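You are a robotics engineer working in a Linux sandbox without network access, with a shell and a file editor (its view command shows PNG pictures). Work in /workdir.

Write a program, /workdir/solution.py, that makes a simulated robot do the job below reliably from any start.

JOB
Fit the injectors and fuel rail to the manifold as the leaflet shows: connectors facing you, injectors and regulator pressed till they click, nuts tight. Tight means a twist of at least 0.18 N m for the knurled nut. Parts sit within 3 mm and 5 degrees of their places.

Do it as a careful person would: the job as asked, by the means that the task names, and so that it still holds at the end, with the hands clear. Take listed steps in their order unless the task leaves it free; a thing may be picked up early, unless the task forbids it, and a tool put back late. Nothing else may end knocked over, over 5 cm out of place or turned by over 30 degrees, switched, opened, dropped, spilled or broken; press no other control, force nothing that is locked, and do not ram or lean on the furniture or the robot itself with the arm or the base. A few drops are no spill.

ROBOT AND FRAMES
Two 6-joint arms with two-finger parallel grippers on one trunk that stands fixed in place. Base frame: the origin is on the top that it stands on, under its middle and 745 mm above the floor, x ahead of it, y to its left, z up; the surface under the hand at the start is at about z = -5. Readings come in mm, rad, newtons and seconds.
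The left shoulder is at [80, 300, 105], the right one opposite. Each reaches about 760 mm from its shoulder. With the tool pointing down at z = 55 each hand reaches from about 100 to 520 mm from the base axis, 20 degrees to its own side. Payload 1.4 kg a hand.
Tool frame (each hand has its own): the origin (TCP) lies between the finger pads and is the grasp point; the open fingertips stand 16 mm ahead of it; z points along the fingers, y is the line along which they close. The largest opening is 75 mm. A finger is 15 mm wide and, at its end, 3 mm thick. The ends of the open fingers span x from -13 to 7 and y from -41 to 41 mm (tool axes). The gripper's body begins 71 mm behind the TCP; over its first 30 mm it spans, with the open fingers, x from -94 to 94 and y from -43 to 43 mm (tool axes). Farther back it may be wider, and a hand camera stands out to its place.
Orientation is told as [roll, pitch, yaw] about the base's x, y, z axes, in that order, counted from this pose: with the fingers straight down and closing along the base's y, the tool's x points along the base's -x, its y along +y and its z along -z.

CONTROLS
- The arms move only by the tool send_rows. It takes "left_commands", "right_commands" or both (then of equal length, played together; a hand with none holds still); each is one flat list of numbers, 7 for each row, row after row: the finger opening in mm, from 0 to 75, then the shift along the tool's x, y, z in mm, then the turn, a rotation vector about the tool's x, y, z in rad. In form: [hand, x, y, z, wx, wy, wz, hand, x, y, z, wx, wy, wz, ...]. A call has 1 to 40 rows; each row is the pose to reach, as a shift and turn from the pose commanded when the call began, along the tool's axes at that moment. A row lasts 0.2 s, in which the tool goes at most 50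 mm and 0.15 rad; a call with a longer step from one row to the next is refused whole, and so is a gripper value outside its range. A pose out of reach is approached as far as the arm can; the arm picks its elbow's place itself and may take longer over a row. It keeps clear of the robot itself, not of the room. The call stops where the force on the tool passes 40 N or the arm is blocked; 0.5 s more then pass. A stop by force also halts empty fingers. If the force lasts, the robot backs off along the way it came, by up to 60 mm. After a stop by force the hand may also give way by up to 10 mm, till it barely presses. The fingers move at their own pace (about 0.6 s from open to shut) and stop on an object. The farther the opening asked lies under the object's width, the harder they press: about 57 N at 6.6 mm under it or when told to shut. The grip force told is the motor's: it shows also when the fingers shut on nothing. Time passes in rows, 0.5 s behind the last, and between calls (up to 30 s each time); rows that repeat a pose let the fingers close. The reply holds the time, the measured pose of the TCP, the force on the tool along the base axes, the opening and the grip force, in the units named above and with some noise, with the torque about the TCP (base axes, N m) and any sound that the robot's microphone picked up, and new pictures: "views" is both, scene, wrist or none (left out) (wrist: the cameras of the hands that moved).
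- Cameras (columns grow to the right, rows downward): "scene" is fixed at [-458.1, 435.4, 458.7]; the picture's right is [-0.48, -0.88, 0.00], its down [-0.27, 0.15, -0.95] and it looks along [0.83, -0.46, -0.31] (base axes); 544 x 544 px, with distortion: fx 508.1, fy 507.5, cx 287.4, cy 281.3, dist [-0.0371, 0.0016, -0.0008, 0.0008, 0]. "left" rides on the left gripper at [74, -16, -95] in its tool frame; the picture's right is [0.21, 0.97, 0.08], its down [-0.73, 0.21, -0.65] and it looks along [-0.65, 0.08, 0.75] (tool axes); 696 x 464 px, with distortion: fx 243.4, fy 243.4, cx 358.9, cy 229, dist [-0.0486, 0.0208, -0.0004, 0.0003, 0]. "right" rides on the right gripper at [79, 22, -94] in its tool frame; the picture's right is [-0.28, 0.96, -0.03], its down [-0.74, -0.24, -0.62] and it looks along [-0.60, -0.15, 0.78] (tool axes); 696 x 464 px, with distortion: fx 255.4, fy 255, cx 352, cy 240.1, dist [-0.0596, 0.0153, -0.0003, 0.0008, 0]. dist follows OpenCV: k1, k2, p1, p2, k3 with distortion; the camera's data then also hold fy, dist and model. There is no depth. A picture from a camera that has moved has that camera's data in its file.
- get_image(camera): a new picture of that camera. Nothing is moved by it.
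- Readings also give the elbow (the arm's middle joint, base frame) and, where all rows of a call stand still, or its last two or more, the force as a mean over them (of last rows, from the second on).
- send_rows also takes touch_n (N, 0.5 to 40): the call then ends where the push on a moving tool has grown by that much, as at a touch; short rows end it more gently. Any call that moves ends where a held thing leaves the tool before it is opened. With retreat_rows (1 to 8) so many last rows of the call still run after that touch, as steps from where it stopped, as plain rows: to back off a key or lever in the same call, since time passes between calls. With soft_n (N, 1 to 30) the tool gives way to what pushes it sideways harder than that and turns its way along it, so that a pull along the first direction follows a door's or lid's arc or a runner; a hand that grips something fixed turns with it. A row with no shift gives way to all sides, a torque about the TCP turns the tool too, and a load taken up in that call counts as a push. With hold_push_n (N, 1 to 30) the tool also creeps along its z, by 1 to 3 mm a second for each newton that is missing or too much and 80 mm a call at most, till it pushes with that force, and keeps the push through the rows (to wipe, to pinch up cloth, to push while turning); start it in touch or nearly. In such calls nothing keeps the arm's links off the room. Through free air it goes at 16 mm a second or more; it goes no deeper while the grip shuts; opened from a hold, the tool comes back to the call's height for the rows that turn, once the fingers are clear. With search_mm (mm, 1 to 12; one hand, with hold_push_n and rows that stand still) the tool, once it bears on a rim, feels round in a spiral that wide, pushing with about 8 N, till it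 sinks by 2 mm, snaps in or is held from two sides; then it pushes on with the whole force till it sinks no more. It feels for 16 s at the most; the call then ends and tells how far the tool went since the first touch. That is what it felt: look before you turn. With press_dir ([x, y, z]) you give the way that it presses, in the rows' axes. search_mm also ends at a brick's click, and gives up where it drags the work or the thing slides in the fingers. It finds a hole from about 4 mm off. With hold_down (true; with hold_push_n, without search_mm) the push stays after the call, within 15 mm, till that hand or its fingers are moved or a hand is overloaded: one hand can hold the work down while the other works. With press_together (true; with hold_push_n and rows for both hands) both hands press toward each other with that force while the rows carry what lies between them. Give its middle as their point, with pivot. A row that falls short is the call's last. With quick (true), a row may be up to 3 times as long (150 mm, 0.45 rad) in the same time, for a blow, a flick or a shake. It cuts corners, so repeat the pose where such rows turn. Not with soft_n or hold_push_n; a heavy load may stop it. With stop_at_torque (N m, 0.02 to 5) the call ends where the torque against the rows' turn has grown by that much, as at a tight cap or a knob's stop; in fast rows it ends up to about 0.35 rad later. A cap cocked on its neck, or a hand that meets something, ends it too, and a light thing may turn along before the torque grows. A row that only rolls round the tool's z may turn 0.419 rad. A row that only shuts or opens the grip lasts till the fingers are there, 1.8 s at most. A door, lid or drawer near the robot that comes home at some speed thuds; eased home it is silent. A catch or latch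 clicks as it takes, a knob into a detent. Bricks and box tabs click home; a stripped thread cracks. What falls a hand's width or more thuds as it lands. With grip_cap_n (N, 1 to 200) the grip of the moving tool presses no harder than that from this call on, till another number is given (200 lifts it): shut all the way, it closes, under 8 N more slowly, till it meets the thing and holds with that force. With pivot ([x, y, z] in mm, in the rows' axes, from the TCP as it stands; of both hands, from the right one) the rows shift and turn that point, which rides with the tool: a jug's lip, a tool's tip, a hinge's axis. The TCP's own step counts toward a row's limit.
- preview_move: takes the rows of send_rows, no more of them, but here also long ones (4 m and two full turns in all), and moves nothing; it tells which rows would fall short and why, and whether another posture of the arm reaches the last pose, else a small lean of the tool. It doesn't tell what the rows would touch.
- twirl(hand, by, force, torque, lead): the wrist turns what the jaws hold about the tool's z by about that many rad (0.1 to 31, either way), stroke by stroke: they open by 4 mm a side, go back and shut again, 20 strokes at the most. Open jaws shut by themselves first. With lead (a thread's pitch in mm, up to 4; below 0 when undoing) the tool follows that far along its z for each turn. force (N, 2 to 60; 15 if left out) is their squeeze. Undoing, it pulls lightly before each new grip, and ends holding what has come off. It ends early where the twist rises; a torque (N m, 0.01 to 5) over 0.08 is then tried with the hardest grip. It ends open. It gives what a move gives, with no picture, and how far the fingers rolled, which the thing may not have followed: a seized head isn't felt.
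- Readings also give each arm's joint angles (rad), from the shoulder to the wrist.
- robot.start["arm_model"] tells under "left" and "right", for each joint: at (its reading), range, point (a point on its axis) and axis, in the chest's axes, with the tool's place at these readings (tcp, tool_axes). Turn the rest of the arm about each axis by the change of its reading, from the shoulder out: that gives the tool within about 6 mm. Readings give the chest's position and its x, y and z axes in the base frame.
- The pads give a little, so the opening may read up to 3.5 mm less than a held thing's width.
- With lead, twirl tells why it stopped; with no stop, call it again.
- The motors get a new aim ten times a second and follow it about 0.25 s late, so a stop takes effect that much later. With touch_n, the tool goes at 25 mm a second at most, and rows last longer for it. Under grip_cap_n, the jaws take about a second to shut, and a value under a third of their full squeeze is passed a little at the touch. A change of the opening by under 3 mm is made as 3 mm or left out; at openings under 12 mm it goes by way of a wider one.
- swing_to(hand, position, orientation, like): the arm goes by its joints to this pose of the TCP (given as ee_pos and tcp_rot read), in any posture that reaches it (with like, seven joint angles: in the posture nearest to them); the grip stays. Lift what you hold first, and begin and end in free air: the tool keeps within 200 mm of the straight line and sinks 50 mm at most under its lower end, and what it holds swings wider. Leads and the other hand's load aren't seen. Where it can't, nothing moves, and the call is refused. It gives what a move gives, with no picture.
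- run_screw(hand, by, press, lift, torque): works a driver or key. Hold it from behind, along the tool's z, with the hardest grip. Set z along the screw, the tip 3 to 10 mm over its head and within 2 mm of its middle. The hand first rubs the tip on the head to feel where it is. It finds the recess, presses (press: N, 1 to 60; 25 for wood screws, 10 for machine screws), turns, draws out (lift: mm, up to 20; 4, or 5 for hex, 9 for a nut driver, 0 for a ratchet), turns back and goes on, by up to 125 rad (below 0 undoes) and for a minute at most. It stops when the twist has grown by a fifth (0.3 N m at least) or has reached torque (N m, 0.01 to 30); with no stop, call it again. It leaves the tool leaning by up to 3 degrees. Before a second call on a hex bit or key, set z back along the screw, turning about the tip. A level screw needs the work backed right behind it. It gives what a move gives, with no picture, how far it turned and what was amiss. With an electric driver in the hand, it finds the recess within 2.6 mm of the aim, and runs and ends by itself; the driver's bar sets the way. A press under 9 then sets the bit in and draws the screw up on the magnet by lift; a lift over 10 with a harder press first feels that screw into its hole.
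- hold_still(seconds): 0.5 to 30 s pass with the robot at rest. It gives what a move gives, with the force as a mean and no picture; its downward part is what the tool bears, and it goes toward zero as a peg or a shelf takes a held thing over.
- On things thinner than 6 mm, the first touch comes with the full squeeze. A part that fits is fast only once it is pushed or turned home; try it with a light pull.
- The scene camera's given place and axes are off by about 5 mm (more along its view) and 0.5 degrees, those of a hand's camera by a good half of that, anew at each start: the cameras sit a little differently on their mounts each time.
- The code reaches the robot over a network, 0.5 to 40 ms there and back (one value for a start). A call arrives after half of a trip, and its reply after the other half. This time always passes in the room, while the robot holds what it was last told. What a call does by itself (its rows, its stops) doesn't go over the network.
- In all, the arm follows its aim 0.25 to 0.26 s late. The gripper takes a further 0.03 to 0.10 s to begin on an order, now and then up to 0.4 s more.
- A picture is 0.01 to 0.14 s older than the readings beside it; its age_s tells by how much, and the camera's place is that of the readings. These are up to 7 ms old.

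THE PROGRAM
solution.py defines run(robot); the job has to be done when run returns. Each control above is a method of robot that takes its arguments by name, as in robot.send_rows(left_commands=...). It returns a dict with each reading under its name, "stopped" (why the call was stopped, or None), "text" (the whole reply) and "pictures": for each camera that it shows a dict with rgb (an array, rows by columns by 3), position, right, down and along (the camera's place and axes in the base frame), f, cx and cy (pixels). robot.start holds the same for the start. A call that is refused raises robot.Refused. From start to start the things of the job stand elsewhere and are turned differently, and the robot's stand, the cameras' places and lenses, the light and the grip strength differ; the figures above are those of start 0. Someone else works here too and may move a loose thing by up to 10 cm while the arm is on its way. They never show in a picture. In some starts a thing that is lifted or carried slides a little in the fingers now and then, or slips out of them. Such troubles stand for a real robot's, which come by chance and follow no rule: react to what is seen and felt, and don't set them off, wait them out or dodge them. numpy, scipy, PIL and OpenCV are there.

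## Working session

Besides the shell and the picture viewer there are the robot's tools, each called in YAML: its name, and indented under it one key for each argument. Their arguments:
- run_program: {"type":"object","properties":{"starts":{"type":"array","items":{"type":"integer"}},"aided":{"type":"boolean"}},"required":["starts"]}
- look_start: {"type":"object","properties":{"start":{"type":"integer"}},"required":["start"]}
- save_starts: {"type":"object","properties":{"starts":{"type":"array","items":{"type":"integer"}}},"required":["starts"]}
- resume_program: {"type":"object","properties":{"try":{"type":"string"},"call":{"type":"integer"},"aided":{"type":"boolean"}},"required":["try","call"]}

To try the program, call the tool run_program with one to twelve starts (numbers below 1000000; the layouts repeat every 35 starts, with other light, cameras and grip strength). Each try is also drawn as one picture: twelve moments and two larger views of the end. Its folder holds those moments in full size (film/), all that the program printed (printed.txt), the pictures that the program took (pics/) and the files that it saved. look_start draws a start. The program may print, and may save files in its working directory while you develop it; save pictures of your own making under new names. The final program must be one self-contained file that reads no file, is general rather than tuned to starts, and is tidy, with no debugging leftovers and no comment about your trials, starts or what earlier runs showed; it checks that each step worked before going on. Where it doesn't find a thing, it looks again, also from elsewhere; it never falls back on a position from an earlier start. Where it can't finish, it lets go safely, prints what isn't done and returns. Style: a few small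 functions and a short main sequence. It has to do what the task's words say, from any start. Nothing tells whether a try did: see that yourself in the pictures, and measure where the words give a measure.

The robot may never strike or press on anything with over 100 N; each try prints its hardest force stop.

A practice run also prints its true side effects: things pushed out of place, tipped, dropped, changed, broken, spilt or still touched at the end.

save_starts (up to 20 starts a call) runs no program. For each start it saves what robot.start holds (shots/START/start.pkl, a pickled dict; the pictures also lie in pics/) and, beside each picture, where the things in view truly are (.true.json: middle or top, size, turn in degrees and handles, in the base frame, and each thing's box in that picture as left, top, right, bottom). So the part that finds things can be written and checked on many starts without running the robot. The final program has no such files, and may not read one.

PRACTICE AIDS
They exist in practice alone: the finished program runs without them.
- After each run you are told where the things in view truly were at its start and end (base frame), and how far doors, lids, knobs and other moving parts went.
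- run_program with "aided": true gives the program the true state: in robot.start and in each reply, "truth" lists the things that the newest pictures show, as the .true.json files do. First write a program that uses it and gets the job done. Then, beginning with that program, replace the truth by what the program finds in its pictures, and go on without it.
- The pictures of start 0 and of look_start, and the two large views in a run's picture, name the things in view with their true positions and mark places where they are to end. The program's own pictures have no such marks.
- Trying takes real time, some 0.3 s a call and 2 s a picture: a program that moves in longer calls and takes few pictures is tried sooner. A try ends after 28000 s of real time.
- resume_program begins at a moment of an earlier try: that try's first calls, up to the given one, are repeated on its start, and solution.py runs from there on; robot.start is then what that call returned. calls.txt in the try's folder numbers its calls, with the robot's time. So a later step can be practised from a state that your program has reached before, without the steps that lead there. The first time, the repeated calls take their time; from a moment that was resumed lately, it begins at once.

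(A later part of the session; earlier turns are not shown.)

```bash
cd /workdir && cat src/d_cal.py src/e_shape.py src/f_models.py src/g_fit.py
```

```text
# ---------------------------------------------------------------- self-calibration

# Motor angles from which a hand camera sees its half of the bench; both arms use them, mirrored.
SURVEY = np.array([
    [0.47, 0.35, 1.47, 1.37, 0.80, 1.17], [0.51, 0.39, 1.25, 1.04, 0.85, 1.77], [-0.25, 0.26, 1.25, 1.44, 0.95, 1.83],
    [-0.39, 0.37, 1.46, 1.34, 0.78, 1.40], [0.35, -0.50, 2.17, 0.92, 0.99, 1.89], [-0.70, -0.80, 2.31, 1.16, 0.90, 1.89],
    [-0.65, -0.28, 1.99, 1.17, 0.81, 1.45], [-0.55, -0.18, 1.70, 1.40, 1.37, 0.28], [-0.16, -0.65, 2.20, 1.40, 2.40, -0.56],
    [0.14, -0.16, 1.99, 1.35, 2.25, -1.85], [0.18, 0.20, 1.61, 1.43, 2.28, -1.39], [-0.03, 0.33, 1.34, 1.27, 1.98, -1.81],
    [0.66, -0.42, 2.12, 1.36, 2.36, -1.53], [0.92, 0.16, 1.73, 1.43, 2.40, -1.53], [0.60, 0.10, 1.40, 1.45, 1.57, 0.00],
    [0.10, 0.10, 1.40, 1.45, 1.57, 0.00]])
PARK = np.array([-0.3, -0.6, 1.9, 1.3, 1.57, 0.0])


def survey(arms):
    """Lifts both hands clear, and has each take pictures of its half of the bench."""
    for arm in arms:
        arm.glide([arm.aim - [0, 0.25, 0, 0, 0, 0]], opening=0)
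        arm.recall_aim()
        arm.glide([PARK])
    pictures = []
    for arm in arms:
        for aim in SURVEY:
            arm.glide([aim], speed=40, rest=1)
            pictures.append(arm.look())
        arm.glide([PARK])
    return pictures


def features(picture):
    grey = cv2.createCLAHE(2, (6, 4)).apply(cv2.cvtColor(picture.rgb, cv2.COLOR_RGB2GRAY))
    points, looks = cv2.SIFT_create(2000, contrastThreshold=0.015).detectAndCompute(grey, None)
    return picture.sights(np.array([p.pt for p in points]) - 0.25), np.sqrt(looks / looks.sum(1, keepdims=True))


def matches(pictures):
    """Pairs of picture numbers, and the directions in which both see one point."""
    found, pairs = [features(p) for p in pictures], []
    for i, j in itertools.combinations(range(len(pictures)), 2):
        if pictures[i].pose[:3, 2] @ pictures[j].pose[:3, 2] < 0.3:
            continue
        alike = found[i][1] @ found[j][1].T
        mate, best = alike.argmax(1), alike.max(1)
        good = alike.argmax(0)[mate] == np.arange(len(mate))
        alike[np.arange(len(mate)), mate] = 0
        good &= (1 - best < 0.6 * (1 - alike.max(1))) & (norm(found[i][0] - found[j][0][mate]) > 0.02)
        a, b = found[i][0][good], found[j][0][mate[good]]
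        if len(a) >= 15:
            mask = cv2.findEssentialMat(a[:, :2], b[:, :2], np.eye(3), cv2.USAC_ACCURATE, 0.999, 0.004)[1]
            kept = np.flatnonzero(mask) if mask is not None and mask.sum() >= 12 else []
            pairs += [np.r_[i, j, a[k], b[k]] for k in kept[::len(kept) // 60 + 1]]
    pairs = np.array(pairs)
    return pairs[:, 0].astype(int), pairs[:, 1].astype(int), pairs[:, 2:5], pairs[:, 5:]


def calibrate(arms, pictures):
    """Sets the arms' errors so that rays to matched points meet, with the bench at z = 0. Returns those points."""
    i, j, a, b = matches(pictures)
    motors, lags = np.array([p.motors for p in pictures]), np.array([p.lag for p in pictures])

    def rays(x):
        poses = np.zeros((len(pictures), 4, 4))
        for arm, part in zip(arms, x.reshape(2, -1)):
            arm.assume(USUAL_ERRORS + ERROR_SPREAD * part)
            own = [p.arm is arm for p in pictures]
            poses[own] = arm.tool_at(arm.true_joints(motors[own], lags[own])) @ arm.mount
        return (poses[i, :3, 3], poses[j, :3, 3] - poses[i, :3, 3],
                np.einsum("nab,nb->na", poses[i, :3, :3], a), np.einsum("nab,nb->na", poses[j, :3, :3], b))

    def misses(x):
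        _, baseline, u, v = rays(x)
        across = np.cross(baseline, u)
        return 250 * (across * v).sum(1) / np.hypot(norm(across), norm(np.cross(baseline, v)))

    def residuals(x, scale):
        miss = misses(x) / scale
        return np.r_[np.sign(miss) * scale * np.sqrt(np.log1p(miss ** 2)) / 2, x]

    x = np.zeros(2 * len(USUAL_ERRORS))
    for scale in (10, 2, 0.6):
        x = least_squares(residuals, x, args=(scale,), method="lm", ftol=1e-5).x
    if np.median(abs(misses(x))) > 1:
        raise Mishap("the cameras could not be calibrated")
    eye, baseline, u, v = rays(x)
    normal = np.cross(u, v)
    points = eye + u * ((np.cross(baseline, v) * normal).sum(1) / norm(normal) ** 2)[:, None]
    points = points[(abs(misses(x)) < 1) & (norm(np.cross(unit(u), unit(v))) > 0.2)]
    level = inverse(bench_plane(points))
    for arm in arms:
        arm.foot = level @ arm.foot
    for picture in pictures:
        picture.locate()
    return apply(level, points)


def bench_plane(points):
    """A pose on the plane in which most of the low points lie."""
    points = points[(abs(points - [300, 0, 0]) < [300, 550, 30]).all(1)]
    terms = np.c_[points[:, :2], np.ones(len(points))]
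    plane = np.array([0, 0, np.percentile(points[:, 2], 30)])
    for scale in np.geomspace(5, 1.5, 20):
        trust = 1 / (1 + ((points[:, 2] - terms @ plane) / scale) ** 2)
        plane = np.linalg.lstsq(terms * trust[:, None], points[:, 2] * trust, rcond=None)[0]
    return pose([0, 0, plane[2]], spin([plane[1], -plane[0], 0]))


# ---------------------------------------------------------------- shapes

class Shape:
    """Convex solids, with the creases and round sides that show as edges in a picture."""

    def __init__(self, solids=(), creases=(), sides=(), faces=None):
        self.solids = list(solids)                      # the corners of each
        self.faces = faces or [np.unique(ConvexHull(corners).equations.round(5), axis=0) for corners in self.solids]
        self.creases = np.reshape(creases, (-1, 6))     # point, direction
        self.sides = np.reshape(sides, (-1, 9))         # point on the axis, axis, radius, slope, left or right

    def __add__(self, other):
        return Shape(self.solids + other.solids, np.vstack([self.creases, other.creases]),
                     np.vstack([self.sides, other.sides]), self.faces + other.faces)

    def moved(self, t=np.eye(4), scale=1.0):
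        def carried(rows):
            return np.c_[apply(t, rows[:, :3] * scale), rows[:, 3:6] @ t[:3, :3].T]
        return Shape([apply(t, corners * scale) for corners in self.solids], carried(self.creases),
                     np.c_[carried(self.sides), self.sides[:, 6:] * [scale, 1, 1]],
                     [face * [1, 1, 1, scale] @ inverse(t) for face in self.faces])

    def distance(self, points):
        """How far points lie outside the shape (negative inside)."""
        return np.min([(points @ face[:, :3].T + face[:, 3]).max(-1) for face in self.faces], axis=0)

    def bounds(self):
        return np.array([[corners.min(0), corners.max(0)] for corners in self.solids]).reshape(-1, 2, 3)

    def gap(self, points, most):
        """The distance, as far as it is under the given one."""
        flat = points.reshape(-1, 3)
        gaps = np.full(len(flat), float(most))
        if len(flat):
            for k in np.flatnonzero(((self.bounds[:, 0] - most < flat.max(0)) & (self.bounds[:, 1] + most > flat.min(0))).all(1)):
                near = np.arange(len(flat))
                for axis, (low, high) in enumerate(self.bounds[k].T):
                    near = near[abs(flat[near, axis] - (low + high) / 2) < (high - low) / 2 + most]
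                gaps[near] = np.minimum(gaps[near], (flat[near] @ self.faces[k][:, :3].T + self.faces[k][:, 3]).max(-1))
        return gaps.reshape(points.shape[:-1])

    def hides(self, eye, points, slack=0.5):
        """Which points are hidden from the eye by more than a graze."""
        hidden = np.zeros(len(points), bool)
        for face in self.faces:
            start, rate = face[:, :3] @ eye + face[:, 3] + slack, (points - eye) @ face[:, :3].T
            crossing = -start / np.where(abs(rate) < 1e-9, 1e-9, rate)
            hidden |= np.where(rate < 0, crossing, 0).max(1) < np.where(rate >= 0, crossing, 1).min(1, initial=1)
        return hidden

    def edges(self, eye):
        """Points and directions of all edges, hidden or not, as seen from the eye."""
        centre, axis, (radius, slope, hand) = self.sides[:, :3], self.sides[:, 3:6], self.sides[:, 6:].T
        along = ((eye - centre) * axis).sum(1)
        across = eye - centre - along[:, None] * axis
        cosine = np.clip((radius + slope * along) / np.maximum(norm(across), 1e-6), -1, 1)[:, None]
        out = cosine * unit(across) + hand[:, None] * np.sqrt(1 - cosine ** 2) * np.cross(axis, unit(across))
        points = np.where(abs(cosine) < 1, centre + radius[:, None] * out, centre)
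        return np.vstack([self.creases[:, :3], points]), np.vstack([self.creases[:, 3:], axis + slope[:, None] * out])

    @functools.lru_cache(maxsize=None)
    def skin(self, spacing):
        """Points on the surface, about so far apart."""
        points = []
        for corners in self.solids:
            for a, b, c in corners[ConvexHull(corners).simplices]:
                n = int(2 * norm(np.array([a - b, b - c, c - a])).max() / spacing) + 2
                u, v = np.triu_indices(n + 1)
                points.append(a + np.outer(u / n, b - a) + np.outer(1 - v / n, c - a))
        points = np.vstack(self.solids + points)
        points = points[self.distance(points) > -0.5]
        return points[np.unique(np.round(points / spacing), axis=0, return_index=True)[1]]


def circle(count):
    angle = (np.arange(count) + 0.5) * 2 * np.pi / count
    return np.c_[np.cos(angle), np.sin(angle), np.zeros(count)]


def ring(radius, z, at=(0, 0)):
    """A circular crease."""
    out = circle(4 * int(3 + radius / 2))
    return Shape(creases=np.c_[out * radius + [*at, z], np.cross(Z, out)])


def line(a, b, spacing=4.0):
    """A straight crease."""
    count = max(2, round(norm(np.subtract(b, a)) / spacing))
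    return Shape(creases=np.c_[np.linspace(a, b, 2 * count + 1)[1::2], np.tile(unit(np.subtract(b, a)), (count, 1))])


def rod(radius, z0, z1, at=(0, 0), top=None, rims=(True, True)):
    """An upright cylinder, or a cone if the top has another radius."""
    top = radius if top is None else top
    count = max(2, int(min(abs(z1 - z0) / 2, 8 + abs(z1 - z0) / 8)))
    sides = [[*at, z0 + (z1 - z0) * f, *Z, radius + (top - radius) * f, (top - radius) / (z1 - z0), hand]
             for f in (np.arange(count) + 0.5) / count for hand in (-1, 1)]
    shape = Shape([np.vstack([circle(20) * radius + [*at, z0], circle(20) * top + [*at, z1]])], sides=sides)
    return sum((ring(r, z, at) for r, z, shows in zip((radius, top), (z0, z1), rims) if shows), shape)


def box(low, high, spacing=4.0):
    corners = np.array(list(itertools.product(*zip(low, high))), float)
    return sum((line(a, b, spacing) for a, b in itertools.combinations(corners, 2) if (a != b).sum() == 1), Shape([corners]))


def hull(*corners):
    return Shape([np.array(corners, float)])


def beam(x0, x1, y0, y1, z0, z1, radius):
    """A bar along y with rounded corners."""
    rods = [rod(radius, -y1, -y0, (x, z), rims=(0, 0)).moved(pose(axes=about(X, np.pi / 2)))
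            for x in (x0 + radius, x1 - radius) for z in (z0 + radius, z1 - radius)]
    return Shape([np.vstack([r.solids[0] for r in rods])], sides=np.vstack([r.sides for r in rods]))


# The gripper in its tool frame: the finger on the +y side when shut, and the body.
FINGER = (hull([7, 0, 16], [-5, 0, 16], [7, 3, 16], [-5, 3, 16], [7, 0, -66], [7, 27, -66], [-60, 0, -46],
               [-60, 13, -46], [-60, 0, -66], [-60, 19, -66])
          + hull([-60, 0, -46], [-60, 13, -46], [-96, 0, -61], [-96, 14, -61], [-96, 0, -73], [-96, 14, -73],
                 [7, 0, -73], [7, 27, -73], [7, 0, -66], [7, 27, -66]))
PALM = (box([-94, -43, -92], [0, 43, -66]) + rod(30, -195, -92, (-44, 0)) + box([-96, -16, -118], [-70, 16, -92]))

TRUNK = sum([box([8, y - 114, 0], [100, y + 114, 24]) + rod(48, 0, 110, (60, y)) for y in (-300, 300)], rod(58, 0, 70) + rod(28, 0, 900))


@functools.lru_cache(maxsize=None)
def fingers(opening):
    finger = FINGER.moved(pose([0, opening / 2, 0]))
    return finger + finger.moved(np.diag([1.0, -1, 1, 1]))


# The parts at their usual size. Each stands on its origin as it will in the end, with x away from the robot.
PORTS, STUDS = [(0, 114), (0, 38), (0, -38), (0, -114)], [(26, 76), (26, -76)]
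BLOCK_HEIGHT, STUD_TOP, SOCKET = 41.5, 96.8, (0, -152)
ALONG_X = pose(axes=about(Y, np.pi / 2))
MANIFOLD = sum(
    [rod(15.4, 0, 4, at) + ring(10.4, 4, at) + rod(16, 42, 80, (16, at[1]), rims=(0, 0)).moved(ALONG_X) for at in PORTS]
    + [rod(9.9, 0, 4, at) + rod(3.8, 4, 75.3, at, rims=(0, 0)) + rod(3.9, 75.3, STUD_TOP, at) for at in STUDS]
    + [rod(6.2, -33, -29, (x, y), rims=(0, 1)) for x in (-39.3, 106.5) for y in (-159, 159)]
    + [box([-51, -170, -BLOCK_HEIGHT], [116, 170, -33], 8), beam(74, 110, -143, 143, -33, 2, 11)],
    box([-24, -150, -33], [42, 150, 0]))
SEAL = rod(10, 0, 9.6) + ring(5.2, 9.6)
SPACER = rod(9.4, 0, 65.5) + ring(5.2, 65.5)
NUT = rod(12.8, 3.6, 14.6) + ring(4.5, 14.6) + Shape(rod(8, 0, 3.6).solids)
INJECTOR = (rod(4.8, 0, 18.5) + rod(9.5, 18.5, 37) + rod(10, 37, 63.4) + rod(10, 63.4, 68.8, top=6, rims=(0, 0))
            + rod(6, 68.8, 84, rims=(0, 0)) + ring(6, 78.5) + ring(6, 80.8) + rod(6, 84, 87.7, top=4.4, rims=(0, 1))
            + box([-23.6, -7.7, 46.4], [-6, 7.7, 58.4], 2.5) + Shape(creases=box([-23.8, -5.8, 48.1], [-20, 5.8, 56], 2.5).creases))
REGULATOR = (rod(5, 0, 11.7, rims=(1, 0)) + rod(5, 11.7, 15.6, top=18) + rod(18, 15.6, 25, rims=(0, 1)) + rod(20, 25, 29)
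             + rod(15.7, 29, 45) + rod(15.7, 45, 48, top=7, rims=(0, 0)) + rod(2.5, 48, 58.4))
RAIL = sum(
    [rod(10.5, 0, 13.8, at) for at in PORTS]
    + [box([9, y - 14.2, 6], [40, y + 14.2, 10.5], 3) + ring(4.6, 10.5, (x, y)) for x, y in STUDS]
    + [rod(12, 32.3, 46.5, SOCKET) + ring(6.4, 46.5, SOCKET), line([-6, 139, 31.3], [6, 139, 31.3]),
       rod(3.5, 140, 162).moved(pose([0, 0, 23.4], about(X, -np.pi / 2)))],
    beam(-8.8, 8.8, -168.5, 140, 14.5, 32.3, 1.8))
STAND_SIZES = {"injector stand": (170, 40, 28), "regulator stand": (60, 60, 20)}


# ---------------------------------------------------------------- fitting shapes to pictures

def leeway(t, shift, turn, about_point=None, axes=np.eye(3)):
    """Twists (columns) by which a pose may be off: shifts along the given axes and turns about them."""
    lever = t[:3, 3] - (t[:3, 3] if about_point is None else about_point)
    turns = axes * turn
    twists = np.block([[axes * shift, np.cross(turns.T, lever).T], [np.zeros((3, 3)), turns], [np.zeros((1, 6))]])
    return twists[:, twists.any(0)]


def outline(shape, t, picture, screens=()):
    """The edges that a picture should show of a shape: points, pixels, normals and weights."""
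    eye = apply(np.linalg.inv(t), [picture.eye])[0]
    points, ways = shape.edges(eye)
    world = apply(t, points)
    shown = np.flatnonzero(picture.shows(world))
    shown = shown[~shape.hides(eye, points[shown])]
    for screen in screens:
        shown = shown[~screen.hides(picture.eye, world[shown])]
    pixels = picture.project(world[shown])
    along = picture.project(world[shown] + 0.2 * ways[shown] @ t[:3, :3].T) - pixels
    return world[shown], pixels, unit(along[:, ::-1] * [1, -1]), np.minimum(1, 5 * norm(along))


def edge_peaks(picture, pixels, normals, steps):
    """At each step along each normal: how clear an edge lies there, and exactly where."""
    across = pixels[:, None] + np.r_[steps[0] - 1, steps[0] - 0.5, steps, steps[-1] + 0.5, steps[-1] + 1][:, None] * normals[:, None]
    a, b = (picture.sample(across + side * normals[:, None, ::-1] * [1, -1]) for side in (-0.8, 0.8))
    change = norm((a + b)[:, 2:] - (a + b)[:, :-2]) / 2
    before, peak, after = change[:, :-2], change[:, 1:-1], change[:, 2:]
    clear = np.maximum(peak - 0.6 * norm(a - b)[:, 2:-2], 0) * (peak > before) * (peak >= after)
    exact = steps + np.clip((after - before) / (4 * np.maximum(2 * peak - before - after, 1e-6)), -0.25, 0.25)
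    return clear ** 2 / (clear ** 2 + 2.5 ** 2) * (0.6 + 0.4 * clear / (clear + 10)), exact


def edge_pass(shape, t, pictures, twists, screens, guesses, reach, blurs):
    """Moves guesses (multiples of the twists) to where edges agree. Returns the best, its support and its firmness."""
    steps, rows = np.arange(-2 * int(reach), 2 * int(reach) + 1) / 2, []
    for picture in pictures:
        points, pixels, normals, weights = outline(shape, t, picture, screens)
        if len(points) > 8:
            slope = ((picture.project(points[:, None] + 0.1 * np.eye(3)) - pixels[:, None]) * normals[:, None]).sum(-1) / 0.1
            lever = points - t[:3, 3]
            rows.append((np.c_[slope, np.cross(lever, slope), (lever * slope).sum(1)] @ twists,
                         weights / np.sqrt(1 + weights.sum() / 40), *edge_peaks(picture, pixels, normals, steps)))
    if not rows:
        return guesses[0], 0.0, np.eye(twists.shape[1])
    slopes, weights, clear, exact = map(np.concatenate, zip(*rows))
    size, lines, centre = twists.shape[1], np.arange(len(slopes)), guesses[0]
    squares = (slopes[:, :, None] * slopes[:, None]).reshape(len(slopes), -1)
    for blur in blurs:
        kernel = np.exp(-((steps[:, None] - steps) / blur) ** 2 / 2)
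        found = clear @ kernel
        target = (clear * exact) @ kernel / (found + 1e-6)
        found[:, [0, -1]] = 0
        for _ in range(4):
            index = np.clip(np.rint(2 * ((guesses - centre) @ slopes.T - steps[0])), 0, len(steps) - 1).astype(int)
            near = found[lines, index]
            trust = weights * near / (near + 0.3) / (0.25 + 0.25 * blur ** 2)
            firmness = (trust @ squares).reshape(-1, size, size) + np.eye(size)
            guesses = centre + np.linalg.solve(firmness, ((trust * target[lines, index]) @ slopes - centre)[..., None])[..., 0]
        support = np.minimum(near, 1) @ weights
        order = np.argsort(0.3 * (guesses ** 2).sum(1) - support)[:len(guesses) // 2 + 1]
        guesses = guesses[order]
    return guesses[0], support[order[0]] / weights.sum(), firmness[order[0]]


def fit(shape, t, pictures, twists, screens=(), tries=80, reach=9):
    """The pose near t at which a shape's edges lie best on those in the pictures, its support (0 to 1) and its scale.

    A seventh row of the twists lets the scale change.
    """
    x = np.zeros(twists.shape[1])
    passes = [(tries, reach, np.geomspace(reach / 3, 0.9, 6)), (tries // 8, 4, (1.3, 1.0, 0.8)), (0, 3, (0.8, 0.7))]
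    for count, reach, blurs in passes[tries == 0:]:
        guesses = x + np.random.default_rng(0).normal(size=(count + 1, len(x))) * (np.arange(count + 1) > 0)[:, None] * (1 if count == tries else 0.2)
        change = twists @ x
        x, support, _ = edge_pass(shape.moved(scale=1 + change[6]) if change[6] else shape, nudge(t, change[:6]), pictures,
                                  twists, screens, guesses, reach, blurs)
    change = twists @ x
    return nudge(t, change[:6]), support, 1 + change[6]
```

```bash
cd /workdir && cat src/h_find.py src/i_move.py
```

```text
# ---------------------------------------------------------------- finding things

def bench_grid(z, step=2.0, near=None):
    """Points at height z over the whole bench, or round one place."""
    x, y = ((44, 740), (-640, 640)) if near is None else near[:2, None] + [-150, 150]
    return np.stack(np.meshgrid(np.arange(*x, step), np.arange(*y, step), [z], indexing="ij"), -1)[:, :, 0]


def plan_view(pictures, layer, points, steep=3):
    """The mean of a layer of the pictures at the points; views from close above count most."""
    total, weights = 0, 1e-9
    for picture in pictures:
        away = norm(points - picture.eye)
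        weight = picture.read(picture.unhidden, points) * np.maximum((picture.eye[2] - points[..., 2]) / away, 0.05) ** steep * (250 / away) ** 2
        total, weights = total + weight * picture.read(layer(picture), points), weights + weight
    return (total / (weights + 0.01)).astype(np.float32)


def summits(values, points, count, apart=5):
    """The points at which the values have their highest local maxima."""
    tops = np.argwhere(values >= cv2.dilate(values, np.ones((2 * apart + 1,) * 2)))
    tops = tops[np.argsort(-values[tuple(tops.T)])[:count]]
    return points[tuple(tops.T)]


def best_views(pictures, t, points, count, screens=()):
    """The pictures that show most of the points (in t's frame) from nearest."""
    points, merits = apply(t, points), []
    for picture in pictures:
        shown = picture.shows(points)
        for screen in screens:
            shown &= ~screen.hides(picture.eye, points)
        merits.append((shown / np.maximum(norm(points - picture.eye), 150)).sum())
    return [pictures[k] for k in np.argsort(merits)[::-1][:count] if merits[k] > 0]


def holes(pictures, z, count):
    """The places at height z that look most like dark holes in something light."""
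    grid = bench_grid(z)
    light = plan_view(pictures, lambda picture: picture.lab[..., 0].copy(), grid)
    depth = cv2.GaussianBlur(cv2.morphologyEx(light, cv2.MORPH_CLOSE, np.ones((1, 9))), (0, 0), 0.8)
    depth = np.minimum(depth, cv2.GaussianBlur(cv2.morphologyEx(light, cv2.MORPH_CLOSE, np.ones((9, 1))), (0, 0), 0.8))
    return summits(depth - cv2.GaussianBlur(light, (0, 0), 0.8), grid, count)


def facing(left, right, z):
    """An upright pose midway between two points, with y toward the first."""
    y = unit(left - right)
    return pose([*(left + right)[:2] / 2, z], np.c_[np.cross(y, Z), y, Z])


def find_manifold(pictures):
    """The manifold's pose and the scale of all parts."""
    spots, guesses = holes(pictures, BLOCK_HEIGHT - 2, 40), []
    for left, right in itertools.permutations(spots, 2):
        for i, j in itertools.combinations(range(4), 2):
            scale = norm(left - right) / (PORTS[i][1] - PORTS[j][1])
            if abs(scale - 1) < 0.13 and unit(left - right)[1] > 0.3:
                t = facing(left, right, scale * BLOCK_HEIGHT) @ pose([0, -scale * (PORTS[i][1] + PORTS[j][1]) / 2, 0])
                miss = norm(apply(t, np.c_[PORTS, [-2] * 4] * scale)[:, None] - spots).min(1)
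                guesses.append((np.minimum(miss, 6).sum(), t, scale))
    found = []
    for _, t, scale in sorted(guesses, key=lambda guess: guess[0]):
        if len(found) < 25 and all(abs(t - other).max() > 5 and support < 0.39 for other, support, _ in found):
            views = best_views(pictures, t, np.c_[PORTS, [0] * 4], 8)
            twists = np.c_[leeway(t, [2, 2, 1.5], [0.002, 0.002, 0.015]), [0, 0, 0, 0, 0, 0, 0.015]]
            t, support, growth = fit(MANIFOLD.moved(scale=scale), t, views, twists, tries=40)
            found.append((t, support, scale * growth))
    return max(found, key=lambda one: one[1], default=(None, 0, 1))


def find_rail(pictures, shape, scale, screens):
    spots, found = holes(pictures, 10.5 * scale, 40), []
    for left, right in itertools.permutations(spots, 2):
        if abs(norm(left - right) - 152 * scale) < 4:
            t = facing(left, right, 0) @ pose([-26 * scale, 0, 0])
            views = best_views(pictures, t, np.c_[PORTS, [30] * 4], 6, screens)
            found.append(fit(shape, t, views, leeway(t, [2, 2, 2], [0.01, 0.04, 0.015]), screens, tries=24)[:2])
    return sorted(found, key=lambda one: -one[1])


def balance_colours(arms, pictures, manifold, scale):
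    """Sets each camera's gains so that the block's top looks grey."""
    spots = apply(manifold, scale * np.array([[x, y, 0] for x in (-15, 5, 33) for y in (-140, -100, -55, 0, 55, 100, 140)]))
    for arm in arms:
        seen = [p.read(p.rgb, spots[p.shows(spots) & (unit(p.eye - spots)[:, 2] > 0.5)].reshape(1, -1, 3))[0]
                for p in pictures if p.arm is arm and (p.shows(spots) & (unit(p.eye - spots)[:, 2] > 0.5)).any()]
        grey = np.median(np.vstack(seen), axis=0)
        arm.gains = (grey.mean() / grey).astype(np.float32)


def robust_fit(terms, values, scales):
    """Linear coefficients that heed the values less the farther they lie off, and how much each was heeded."""
    trust = np.ones(len(values))
    for scale in np.geomspace(*scales, 20):
        coefficients = np.linalg.lstsq(terms * trust[:, None], values * trust, rcond=None)[0]
        trust = 1 / (1 + ((values - terms @ coefficients) / scale) ** 2)
    return coefficients, trust


def find_leaflet(points, manifold):
    """The easel behind the manifold, from the points seen on its face."""
    frame = pose(manifold[:3, 3] * [1, 1, 0], manifold[:3, :3])
    points = apply(inverse(frame), points)
    points = points[(abs(points - [260, 0, 190]) < [160, 450, 140]).all(1)]
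    if len(points) < 40:
        return Shape()
    face, trust = robust_fit(np.c_[points[:, 1:], np.ones(len(points))], points[:, 0], (30, 2))
    sides = np.percentile(points[trust > 0.5, 1], [0.3, 99.7]) + [-28, 28]
    return hull(*[[face @ [y, z, 1] + behind, y, z] for y in sides for z, behind in ((0, -6), (0, 215), (295, -6), (295, 40))]).moved(frame)


def find_neighbours(pictures):
    """Walls a little beyond the bench's sides, where other things stand."""
    def blueness(picture):
        rgb = np.log(cv2.blur(picture.rgb * picture.arm.gains, (5, 5)) + 8)
        return rgb[..., 2] - rgb[..., 0]

    grid = bench_grid(0, 6.0)[15:]
    blue = plan_view(pictures, blueness, grid)
    bench = cv2.morphologyEx(np.uint8(blue > 0.45 * np.median(blue[:30, 40:-40])), cv2.MORPH_OPEN, np.ones((5, 5)))
    rows, walls = bench.any(1), Shape()
    for side in (-1, 1):
        ends = np.where(bench, side * grid[..., 1], 0).max(1)[rows]
        (slope, y), _ = robust_fit(np.c_[grid[rows, 0, 0], np.ones(len(ends))], ends, (60, 6))
        walls += hull(*[[x, side * (slope * x + y + out), z] for x in (140, 900) for out in (12, 400) for z in (0, 295)])
    return walls


def ramp(values, low, high):
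    return np.clip((values - low) / (high - low), 0, 1)


@functools.lru_cache(maxsize=150)
def tint_layer(picture, tint):
    """The logarithm of how well each pixel has the tint."""
    rgb = cv2.GaussianBlur(picture.rgb * picture.arm.gains / 255, (0, 0), 0.8)
    light, red, yellow = cv2.split(cv2.cvtColor(np.minimum(rgb, 1), cv2.COLOR_RGB2Lab))
    if tint == "green":
        share = ramp(-red, 10, 18) * ramp(yellow, -2, 6) * ramp(yellow - red, 16, 28)
    elif tint == "dark":
        share = ramp(rgb[..., 2] / np.median(rgb[..., 2][picture.unhidden > 0]), 0.9, 0.6)
    else:
        share = ramp(yellow + red / 2, 4, 14) * ramp(red, -18, -10)
        share = np.maximum(share, ramp(picture.lab[..., 0], 85, 95)) if tint == "brass" else share
    return np.log(0.08 + 0.92 * share) - np.log(0.08)


def tint_at(pictures, tint, points, steep=0):
    """From 0 to 1: whether all the pictures show the tint at the points."""
    return np.maximum(np.exp(plan_view(pictures, lambda picture: tint_layer(picture, tint), points, steep)) - 1, 0) * 0.08 / 0.92


class Kind:
    """A kind of thing: its shape, the tint of some of its solids, and the ways in which it rests on the bench."""

    def __init__(self, name, count, shape, tint, support, tilts, tinted=slice(None), round_=False):
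        self.name, self.count, self.shape, self.tint, self.support, self.round = name, count, shape, tint, support, round_
        self.skin = shape.skin(2.5)
        self.radius = norm(self.skin - (self.skin.min(0) + self.skin.max(0)) / 2).max()
        coloured = Shape(shape.solids[tinted])
        spots = np.random.default_rng(0).uniform(self.skin.min(0) - 8, self.skin.max(0) + 8, (4000, 3))
        depth = coloured.distance(spots)
        self.inside, self.outside = spots[depth < -1][:40], spots[(depth > 3) & (depth < 7)][:40]
        self.middle = spots[depth < 0].mean(0)
        self.girth = norm((self.inside - self.middle)[:, :2]).mean()
        self.rests = [pose([0, 0, -(self.skin @ axes[2]).min()], axes) for axes in spin(np.reshape(tilts, (-1, 3)))]

    def leeway(self, t, shift, tumbled):
        """Twists by which a resting or tumbled thing may be off a guess."""
        swing, middle = min(0.06, 1.6 / self.radius) * shift, apply(t, [self.middle])[0]
        twists = leeway(t, [shift, shift, shift if tumbled else 1], [swing if tumbled else 0.015] * 2 + [swing], middle)
        return np.c_[twists, leeway(t, 0, [0, 0, 0.08 * shift], axes=t[:3, :3])] if self.name == "injector" else twists

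    def likeness(self, poses, pictures):
        """How well the tint fills the thing at each pose, less how far it spills over."""
        share = tint_at(pictures, self.tint, apply(poses, np.vstack([self.inside, self.outside])))
        return share[:, :len(self.inside)].mean(1) - 0.8 * share[:, len(self.inside):].mean(1)


def make_kinds(scale):
    upright, lying = [0, 0, 0], [np.pi / 2, 0, 0]
    stands = [Kind(name, 1, box(-np.array(size) * scale / 2, np.array(size) * scale / 2), "warm", 0.6, [upright, lying])
              for name, size in STAND_SIZES.items()]
    kinds = [Kind("rail", 1, RAIL.moved(scale=scale), None, 0.42, upright),
             Kind("seal", 4, SEAL.moved(scale=scale), "green", 0.6, upright, round_=True),
             *stands,
             Kind("injector", 4, INJECTOR.moved(scale=scale), "warm", 0.42, [lying, np.negative(lying)], slice(2, None)),
             Kind("regulator", 1, REGULATOR.moved(scale=scale), "brass", 0.33, [1.82, 0, 0], slice(1, None), round_=True),
             Kind("nut", 2, NUT.moved(scale=scale), "brass", 0.58, upright, slice(1), round_=True),
             Kind("spacer", 2, SPACER.moved(scale=scale), "dark", 0.45, upright, round_=True)]
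    return {kind.name: kind for kind in kinds}


def guess_poses(kind, spot, pictures, tumbled, rng):
    """A few different poses near a spot that suit the tints in the pictures."""
    poses = pose(axes=about(Z, rng.uniform(-np.pi, np.pi, 900))) @ np.array(kind.rests)[rng.integers(len(kind.rests), size=900)]
    free = np.array([1, 1, 0, 0, 0, 1.0])
    if tumbled:
        poses, free = pose(axes=Rotation.random(2500, random_state=rng).as_matrix()), np.ones(6)
    middles = poses @ pose(kind.middle)
    middles[:, :3, 3] += (spot + rng.normal(size=(len(poses), 3)) * (1 + kind.radius / 10) - middles[:, :3, 3]) * free[:3]
    likeness, chosen = kind.likeness(middles @ pose(-kind.middle), pictures), []
    for k in np.argsort(-likeness)[:600 if kind.round else 200]:
        turns = [middles[k, :3, :3].T @ other[:3, :3] for other in chosen]
        if len(chosen) < (12 if tumbled or kind.round else 5) and all(turn[2, 2] < 0.92 if kind.round else np.trace(turn) < 2.7 for turn in turns):
            chosen.append(middles[k])
    middles = np.array(chosen)
    for size in (1, 0.7, 0.5, 0.3):
        twists = rng.normal(size=(50, len(middles), 6)) * np.repeat([4, 0 if kind.round else min(0.25, 6 / kind.radius)], 3) * free * size
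        twists[0] = 0
        tried = nudge(middles, twists)
        likeness = kind.likeness((tried @ pose(-kind.middle)).reshape(-1, 4, 4), pictures).reshape(50, -1)
        middles = tried[likeness.argmax(0), np.arange(len(middles))]
    return (middles @ pose(-kind.middle))[likeness.max(0) > max(0.7 * likeness.max(), 0.3)]


def tinted_spots(kind, pictures, solid, tumbled, near):
    """Places outside the known things where the kind's tint stands out, the likeliest first."""
    levels = {tuple(np.percentile(apply(rest, kind.inside)[:, 2], [20, 50, 80]).round()) for rest in kind.rests}
    spots = []
    for heights in [(z - 6, z + 6) for z in range(16, 60 if near is None else 115, 14)] if tumbled else levels:
        grid = bench_grid(np.mean(heights), 4.0, near)
        share = np.prod([tint_at(pictures, kind.tint, grid * [1, 1, 0] + z * Z, steep=2) for z in heights], axis=0)
        share = np.float32(share ** (1 / len(heights)) * (solid.gap(grid, 6) > 5))
        share = cv2.GaussianBlur(share, (0, 0), kind.girth / 7) - 0.6 * cv2.GaussianBlur(share, (0, 0), kind.girth / 2.5)
        spots += list(summits(share, np.dstack([grid, share]), 40, 3))
    spots.sort(key=lambda spot: -spot[3])
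    return [spot[:3] for k, spot in enumerate(spots)
            if spot[3] > max(0.04, 0.2 * spots[0][3]) and all(norm(spot - other) > 9 for other in spots[:k])]


def merit(kind, t, support, pictures):
    """About 1 for a true sighting, and under 0.6 for a false one."""
    return support / kind.support * (min(1, kind.likeness(t[None], pictures)[0] / 0.55) if kind.tint else 1)


def sightings(kind, pictures, screens, wanted, least, tumbled=False, near=None):
    """Poses of up to so many things of a kind that have the least merit and are apart from the screens."""
    solid, found, rng, effort = sum(screens, Shape()), [], np.random.default_rng(int(100 * least)), 0
    for spot in tinted_spots(kind, pictures, solid, tumbled, near):
        if len(found) == wanted or effort > 70 or solid.gap(spot, 6) < 5:
            continue
        views, fits = best_views(pictures, pose(spot), 12 * circle(4), 7, screens), [(0, None)]
        for t in guess_poses(kind, spot, views, tumbled, rng) if views else []:
            t, support, _ = fit(kind.shape, t, views, kind.leeway(t, 2.5, tumbled), screens, 24, 6)
            effort += 1
            if solid.gap(apply(t, kind.skin), 1).min() > -5:
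                fits.append((merit(kind, t, support, views), t))
        worth, t = max(fits, key=lambda one: one[0])
        if worth > .45: log('  ', kind.name, spot, '%.2f' % worth)  # DBG
        if worth > least:
            found.append(t)
            solid += kind.shape.moved(t)
    return found


# ---------------------------------------------------------------- keeping clear

LEVERS = np.array([400, 450, 400, 230, 180, 130])


@functools.lru_cache(maxsize=None)
def hand_balls(opening):
    """Points on the gripper, each with the room that it needs."""
    coarse, fine = FINGER.skin(9), FINGER.skin(3)
    finger = np.vstack([fine[fine[:, 2] > -10], coarse[coarse[:, 2] <= -10]]) + [0, opening / 2, 0]
    points = np.vstack([finger, finger * [1, -1, 1], PALM.skin(14)])
    return np.c_[points, np.clip(0.05 * (norm(points - 16 * Z) - 20), 0, 5)]


def balls(arm, q, opening, load=np.zeros((0, 3))):
    """Centres and radii of balls that cover a load, the hand, its camera and, last, the arm."""
    tool, joints, axes = arm.links(q)
    camera = np.c_[np.linspace([-20, 0, -125], apply(arm.mount, [-12 * Z])[0], 5), [10, 10, 10, 12, 20]]
    hand = np.vstack([np.c_[load, np.zeros(len(load))], hand_balls(round(opening)), camera])
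    shoulder, elbow, wrist, centre = np.moveaxis(joints[..., 1:5, :], -2, 0)
    links = [centre - 58 * arm.side * axes[..., 4, :], wrist, 0.75 * wrist + 0.25 * elbow, 0.45 * wrist + 0.55 * elbow,
             elbow, 0.7 * elbow + 0.3 * shoulder]
    centres = np.concatenate([apply(tool, hand[:, :3]), np.stack(links, -2)], -2)
    return apply(arm.trim @ arm.foot, centres), np.r_[hand[:, 3], 40, 40, 42, 50, 60, 42]


def arm_shape(arm, q):
    """The room that an arm takes up, with some to spare."""
    centres, radii = balls(arm, q, arm.width)
    ball = np.vstack([circle(8), 0.6 * circle(4) + 0.9 * Z, 0.6 * circle(4) - 0.9 * Z])
    shape = fingers(round(arm.width)) + PALM + (arm.part.kind.shape.moved(arm.grip) if arm.part else Shape())
    return shape.moved(arm.tool_at(q)) + Shape([centre + 1.25 * radius * ball for centre, radius in zip(centres[-11:], radii[-11:])])


def clearance(arm, q, opening, solid, load=np.zeros((0, 3)), most=25):
    """For each posture, how far the arm stays from the solid and from its own upper arm, and how far above the bench."""
    centres, radii = balls(arm, q, opening, load)
    gaps = np.concatenate([solid.gap(centres[:, :-11], most + 5), solid.gap(centres[:, -11:], most + 60)], 1) - radii
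    shoulder, elbow = np.moveaxis(arm.links(q)[1][:, 1:3, None], 1, 0)
    ahead, way = centres[:, -7::-12] - shoulder, unit(elbow - shoulder)
    own = norm(ahead - np.clip((ahead * way).sum(-1), 0, UPPER_ARM)[..., None] * way) - 62
    return np.minimum(gaps.min(1), own.min(1)), (centres[..., 2] - radii).min(1)


def route(arm, goal, opening, solid, load):
    """Postures by which the arm gets to a goal, keeping the more clear the farther it is from both ends."""
    ends = np.array([arm.joints, goal])
    if np.isnan(goal).any():
        raise Mishap("a pose is out of reach")
    end_gaps, end_heights = clearance(arm, ends, opening, solid, load)

    def free(q):
        away = np.maximum(norm((q[:, None] - ends) * LEVERS) - 50, 0)
        gaps, heights = clearance(arm, q, opening, solid, load)
        return ((gaps >= np.minimum(22, (np.minimum(0.7 * end_gaps - 0.5, np.minimum(end_gaps - 0.5, 10)) + 0.12 * away).min(1)))
                & (heights >= np.minimum(85, (end_heights - 8 + 0.25 * away).min(1))))

    centres = np.vstack([ends, ends.mean(0)])
    rises = np.zeros((3, 6))
    rises[:, 1:3] = np.linalg.pinv(arm.jacobian(centres, arm.forward(centres)[:, :3, 3])[:, :3, 1:3], rcond=0.08)[..., 2]
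    for spread in (0.0004, 0.0015, 0.003):
        nodes = (centres + RANDOM.uniform(20, 260, (25, 3, 1)) * (rises + spread * RANDOM.normal(size=(25, 3, 6)))).reshape(-1, 6)
        nodes = arm.true_joints(np.clip(np.vstack([nodes, PARK]), *(arm.limits + [0.03, -0.03]).T), 0)
        nodes = np.vstack([ends, nodes[free(nodes)]])
        lengths, tested = norm((nodes[:, None] - nodes) * LEVERS) + 60, set()
        while len(tested) < 150 and (before := dijkstra(lengths, indices=0, return_predecessors=True)[1])[1] >= 0:
            path = [1]
            while path[0]:
                path.insert(0, before[path[0]])
            for a, b in set(itertools.pairwise(path)) - tested:
                tested.add((a, b))
                if not free(np.linspace(nodes[a], nodes[b], int(lengths[a, b] / 16))).all():
                    lengths[a, b] = lengths[b, a] = 0
                    break
            else:
                return nodes[path[1:]]
    raise Mishap(f"the {arm.name} arm finds no free way")


def viewpoint(arm, points, solid, screen, other_eyes):
    """A posture from which the arm's camera sees the points well, from another side than the other eyes."""
    middle, count = points.mean(0), 30000
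    ways = unit(RANDOM.normal(size=(count, 3)) * [1, 1, 0.6] + 0.9 * Z)
    distances = RANDOM.uniform(150, 300, count) + 0.3 * norm(points - middle).max()
    right = unit(np.cross(ways, RANDOM.normal(size=(count, 3))))
    axes = np.stack([right, np.cross(right, ways), -ways], -1) @ spin(RANDOM.normal(size=(count, 3)) * [0.12, 0.25, 0] - 0.3 * X)
    q = arm.joints_for(pose(middle + distances[:, None] * ways, axes) @ inverse(arm.mount))
    costs = distances / 120 + norm((q - arm.joints) * LEVERS) / 1200
    for eye in other_eyes:
        costs += 2 * (ways @ unit(eye - middle)) ** 2
    order = np.flatnonzero((arm.margin(q) > 0.05) & (ways[:, 2] > 0.3))
    order = order[np.argsort(costs[order])]
    for batch in np.array_split(order[:3000], 10):
        gaps, heights = clearance(arm, q[batch], arm.width, solid) if len(batch) else (0, 0)
        batch = batch[(gaps >= 25) & (heights > 50)][:60] if len(batch) else batch
        if len(batch):
            eyes = middle + distances[batch, None] * ways[batch]
            hidden = [screen.hides(eye, np.vstack([points, points + 12 * unit(points - middle)])).mean() for eye in eyes]
            return q[batch[np.argmin(costs[batch] + 5 * np.array(hidden))]]
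    return np.full(6, np.nan)
```

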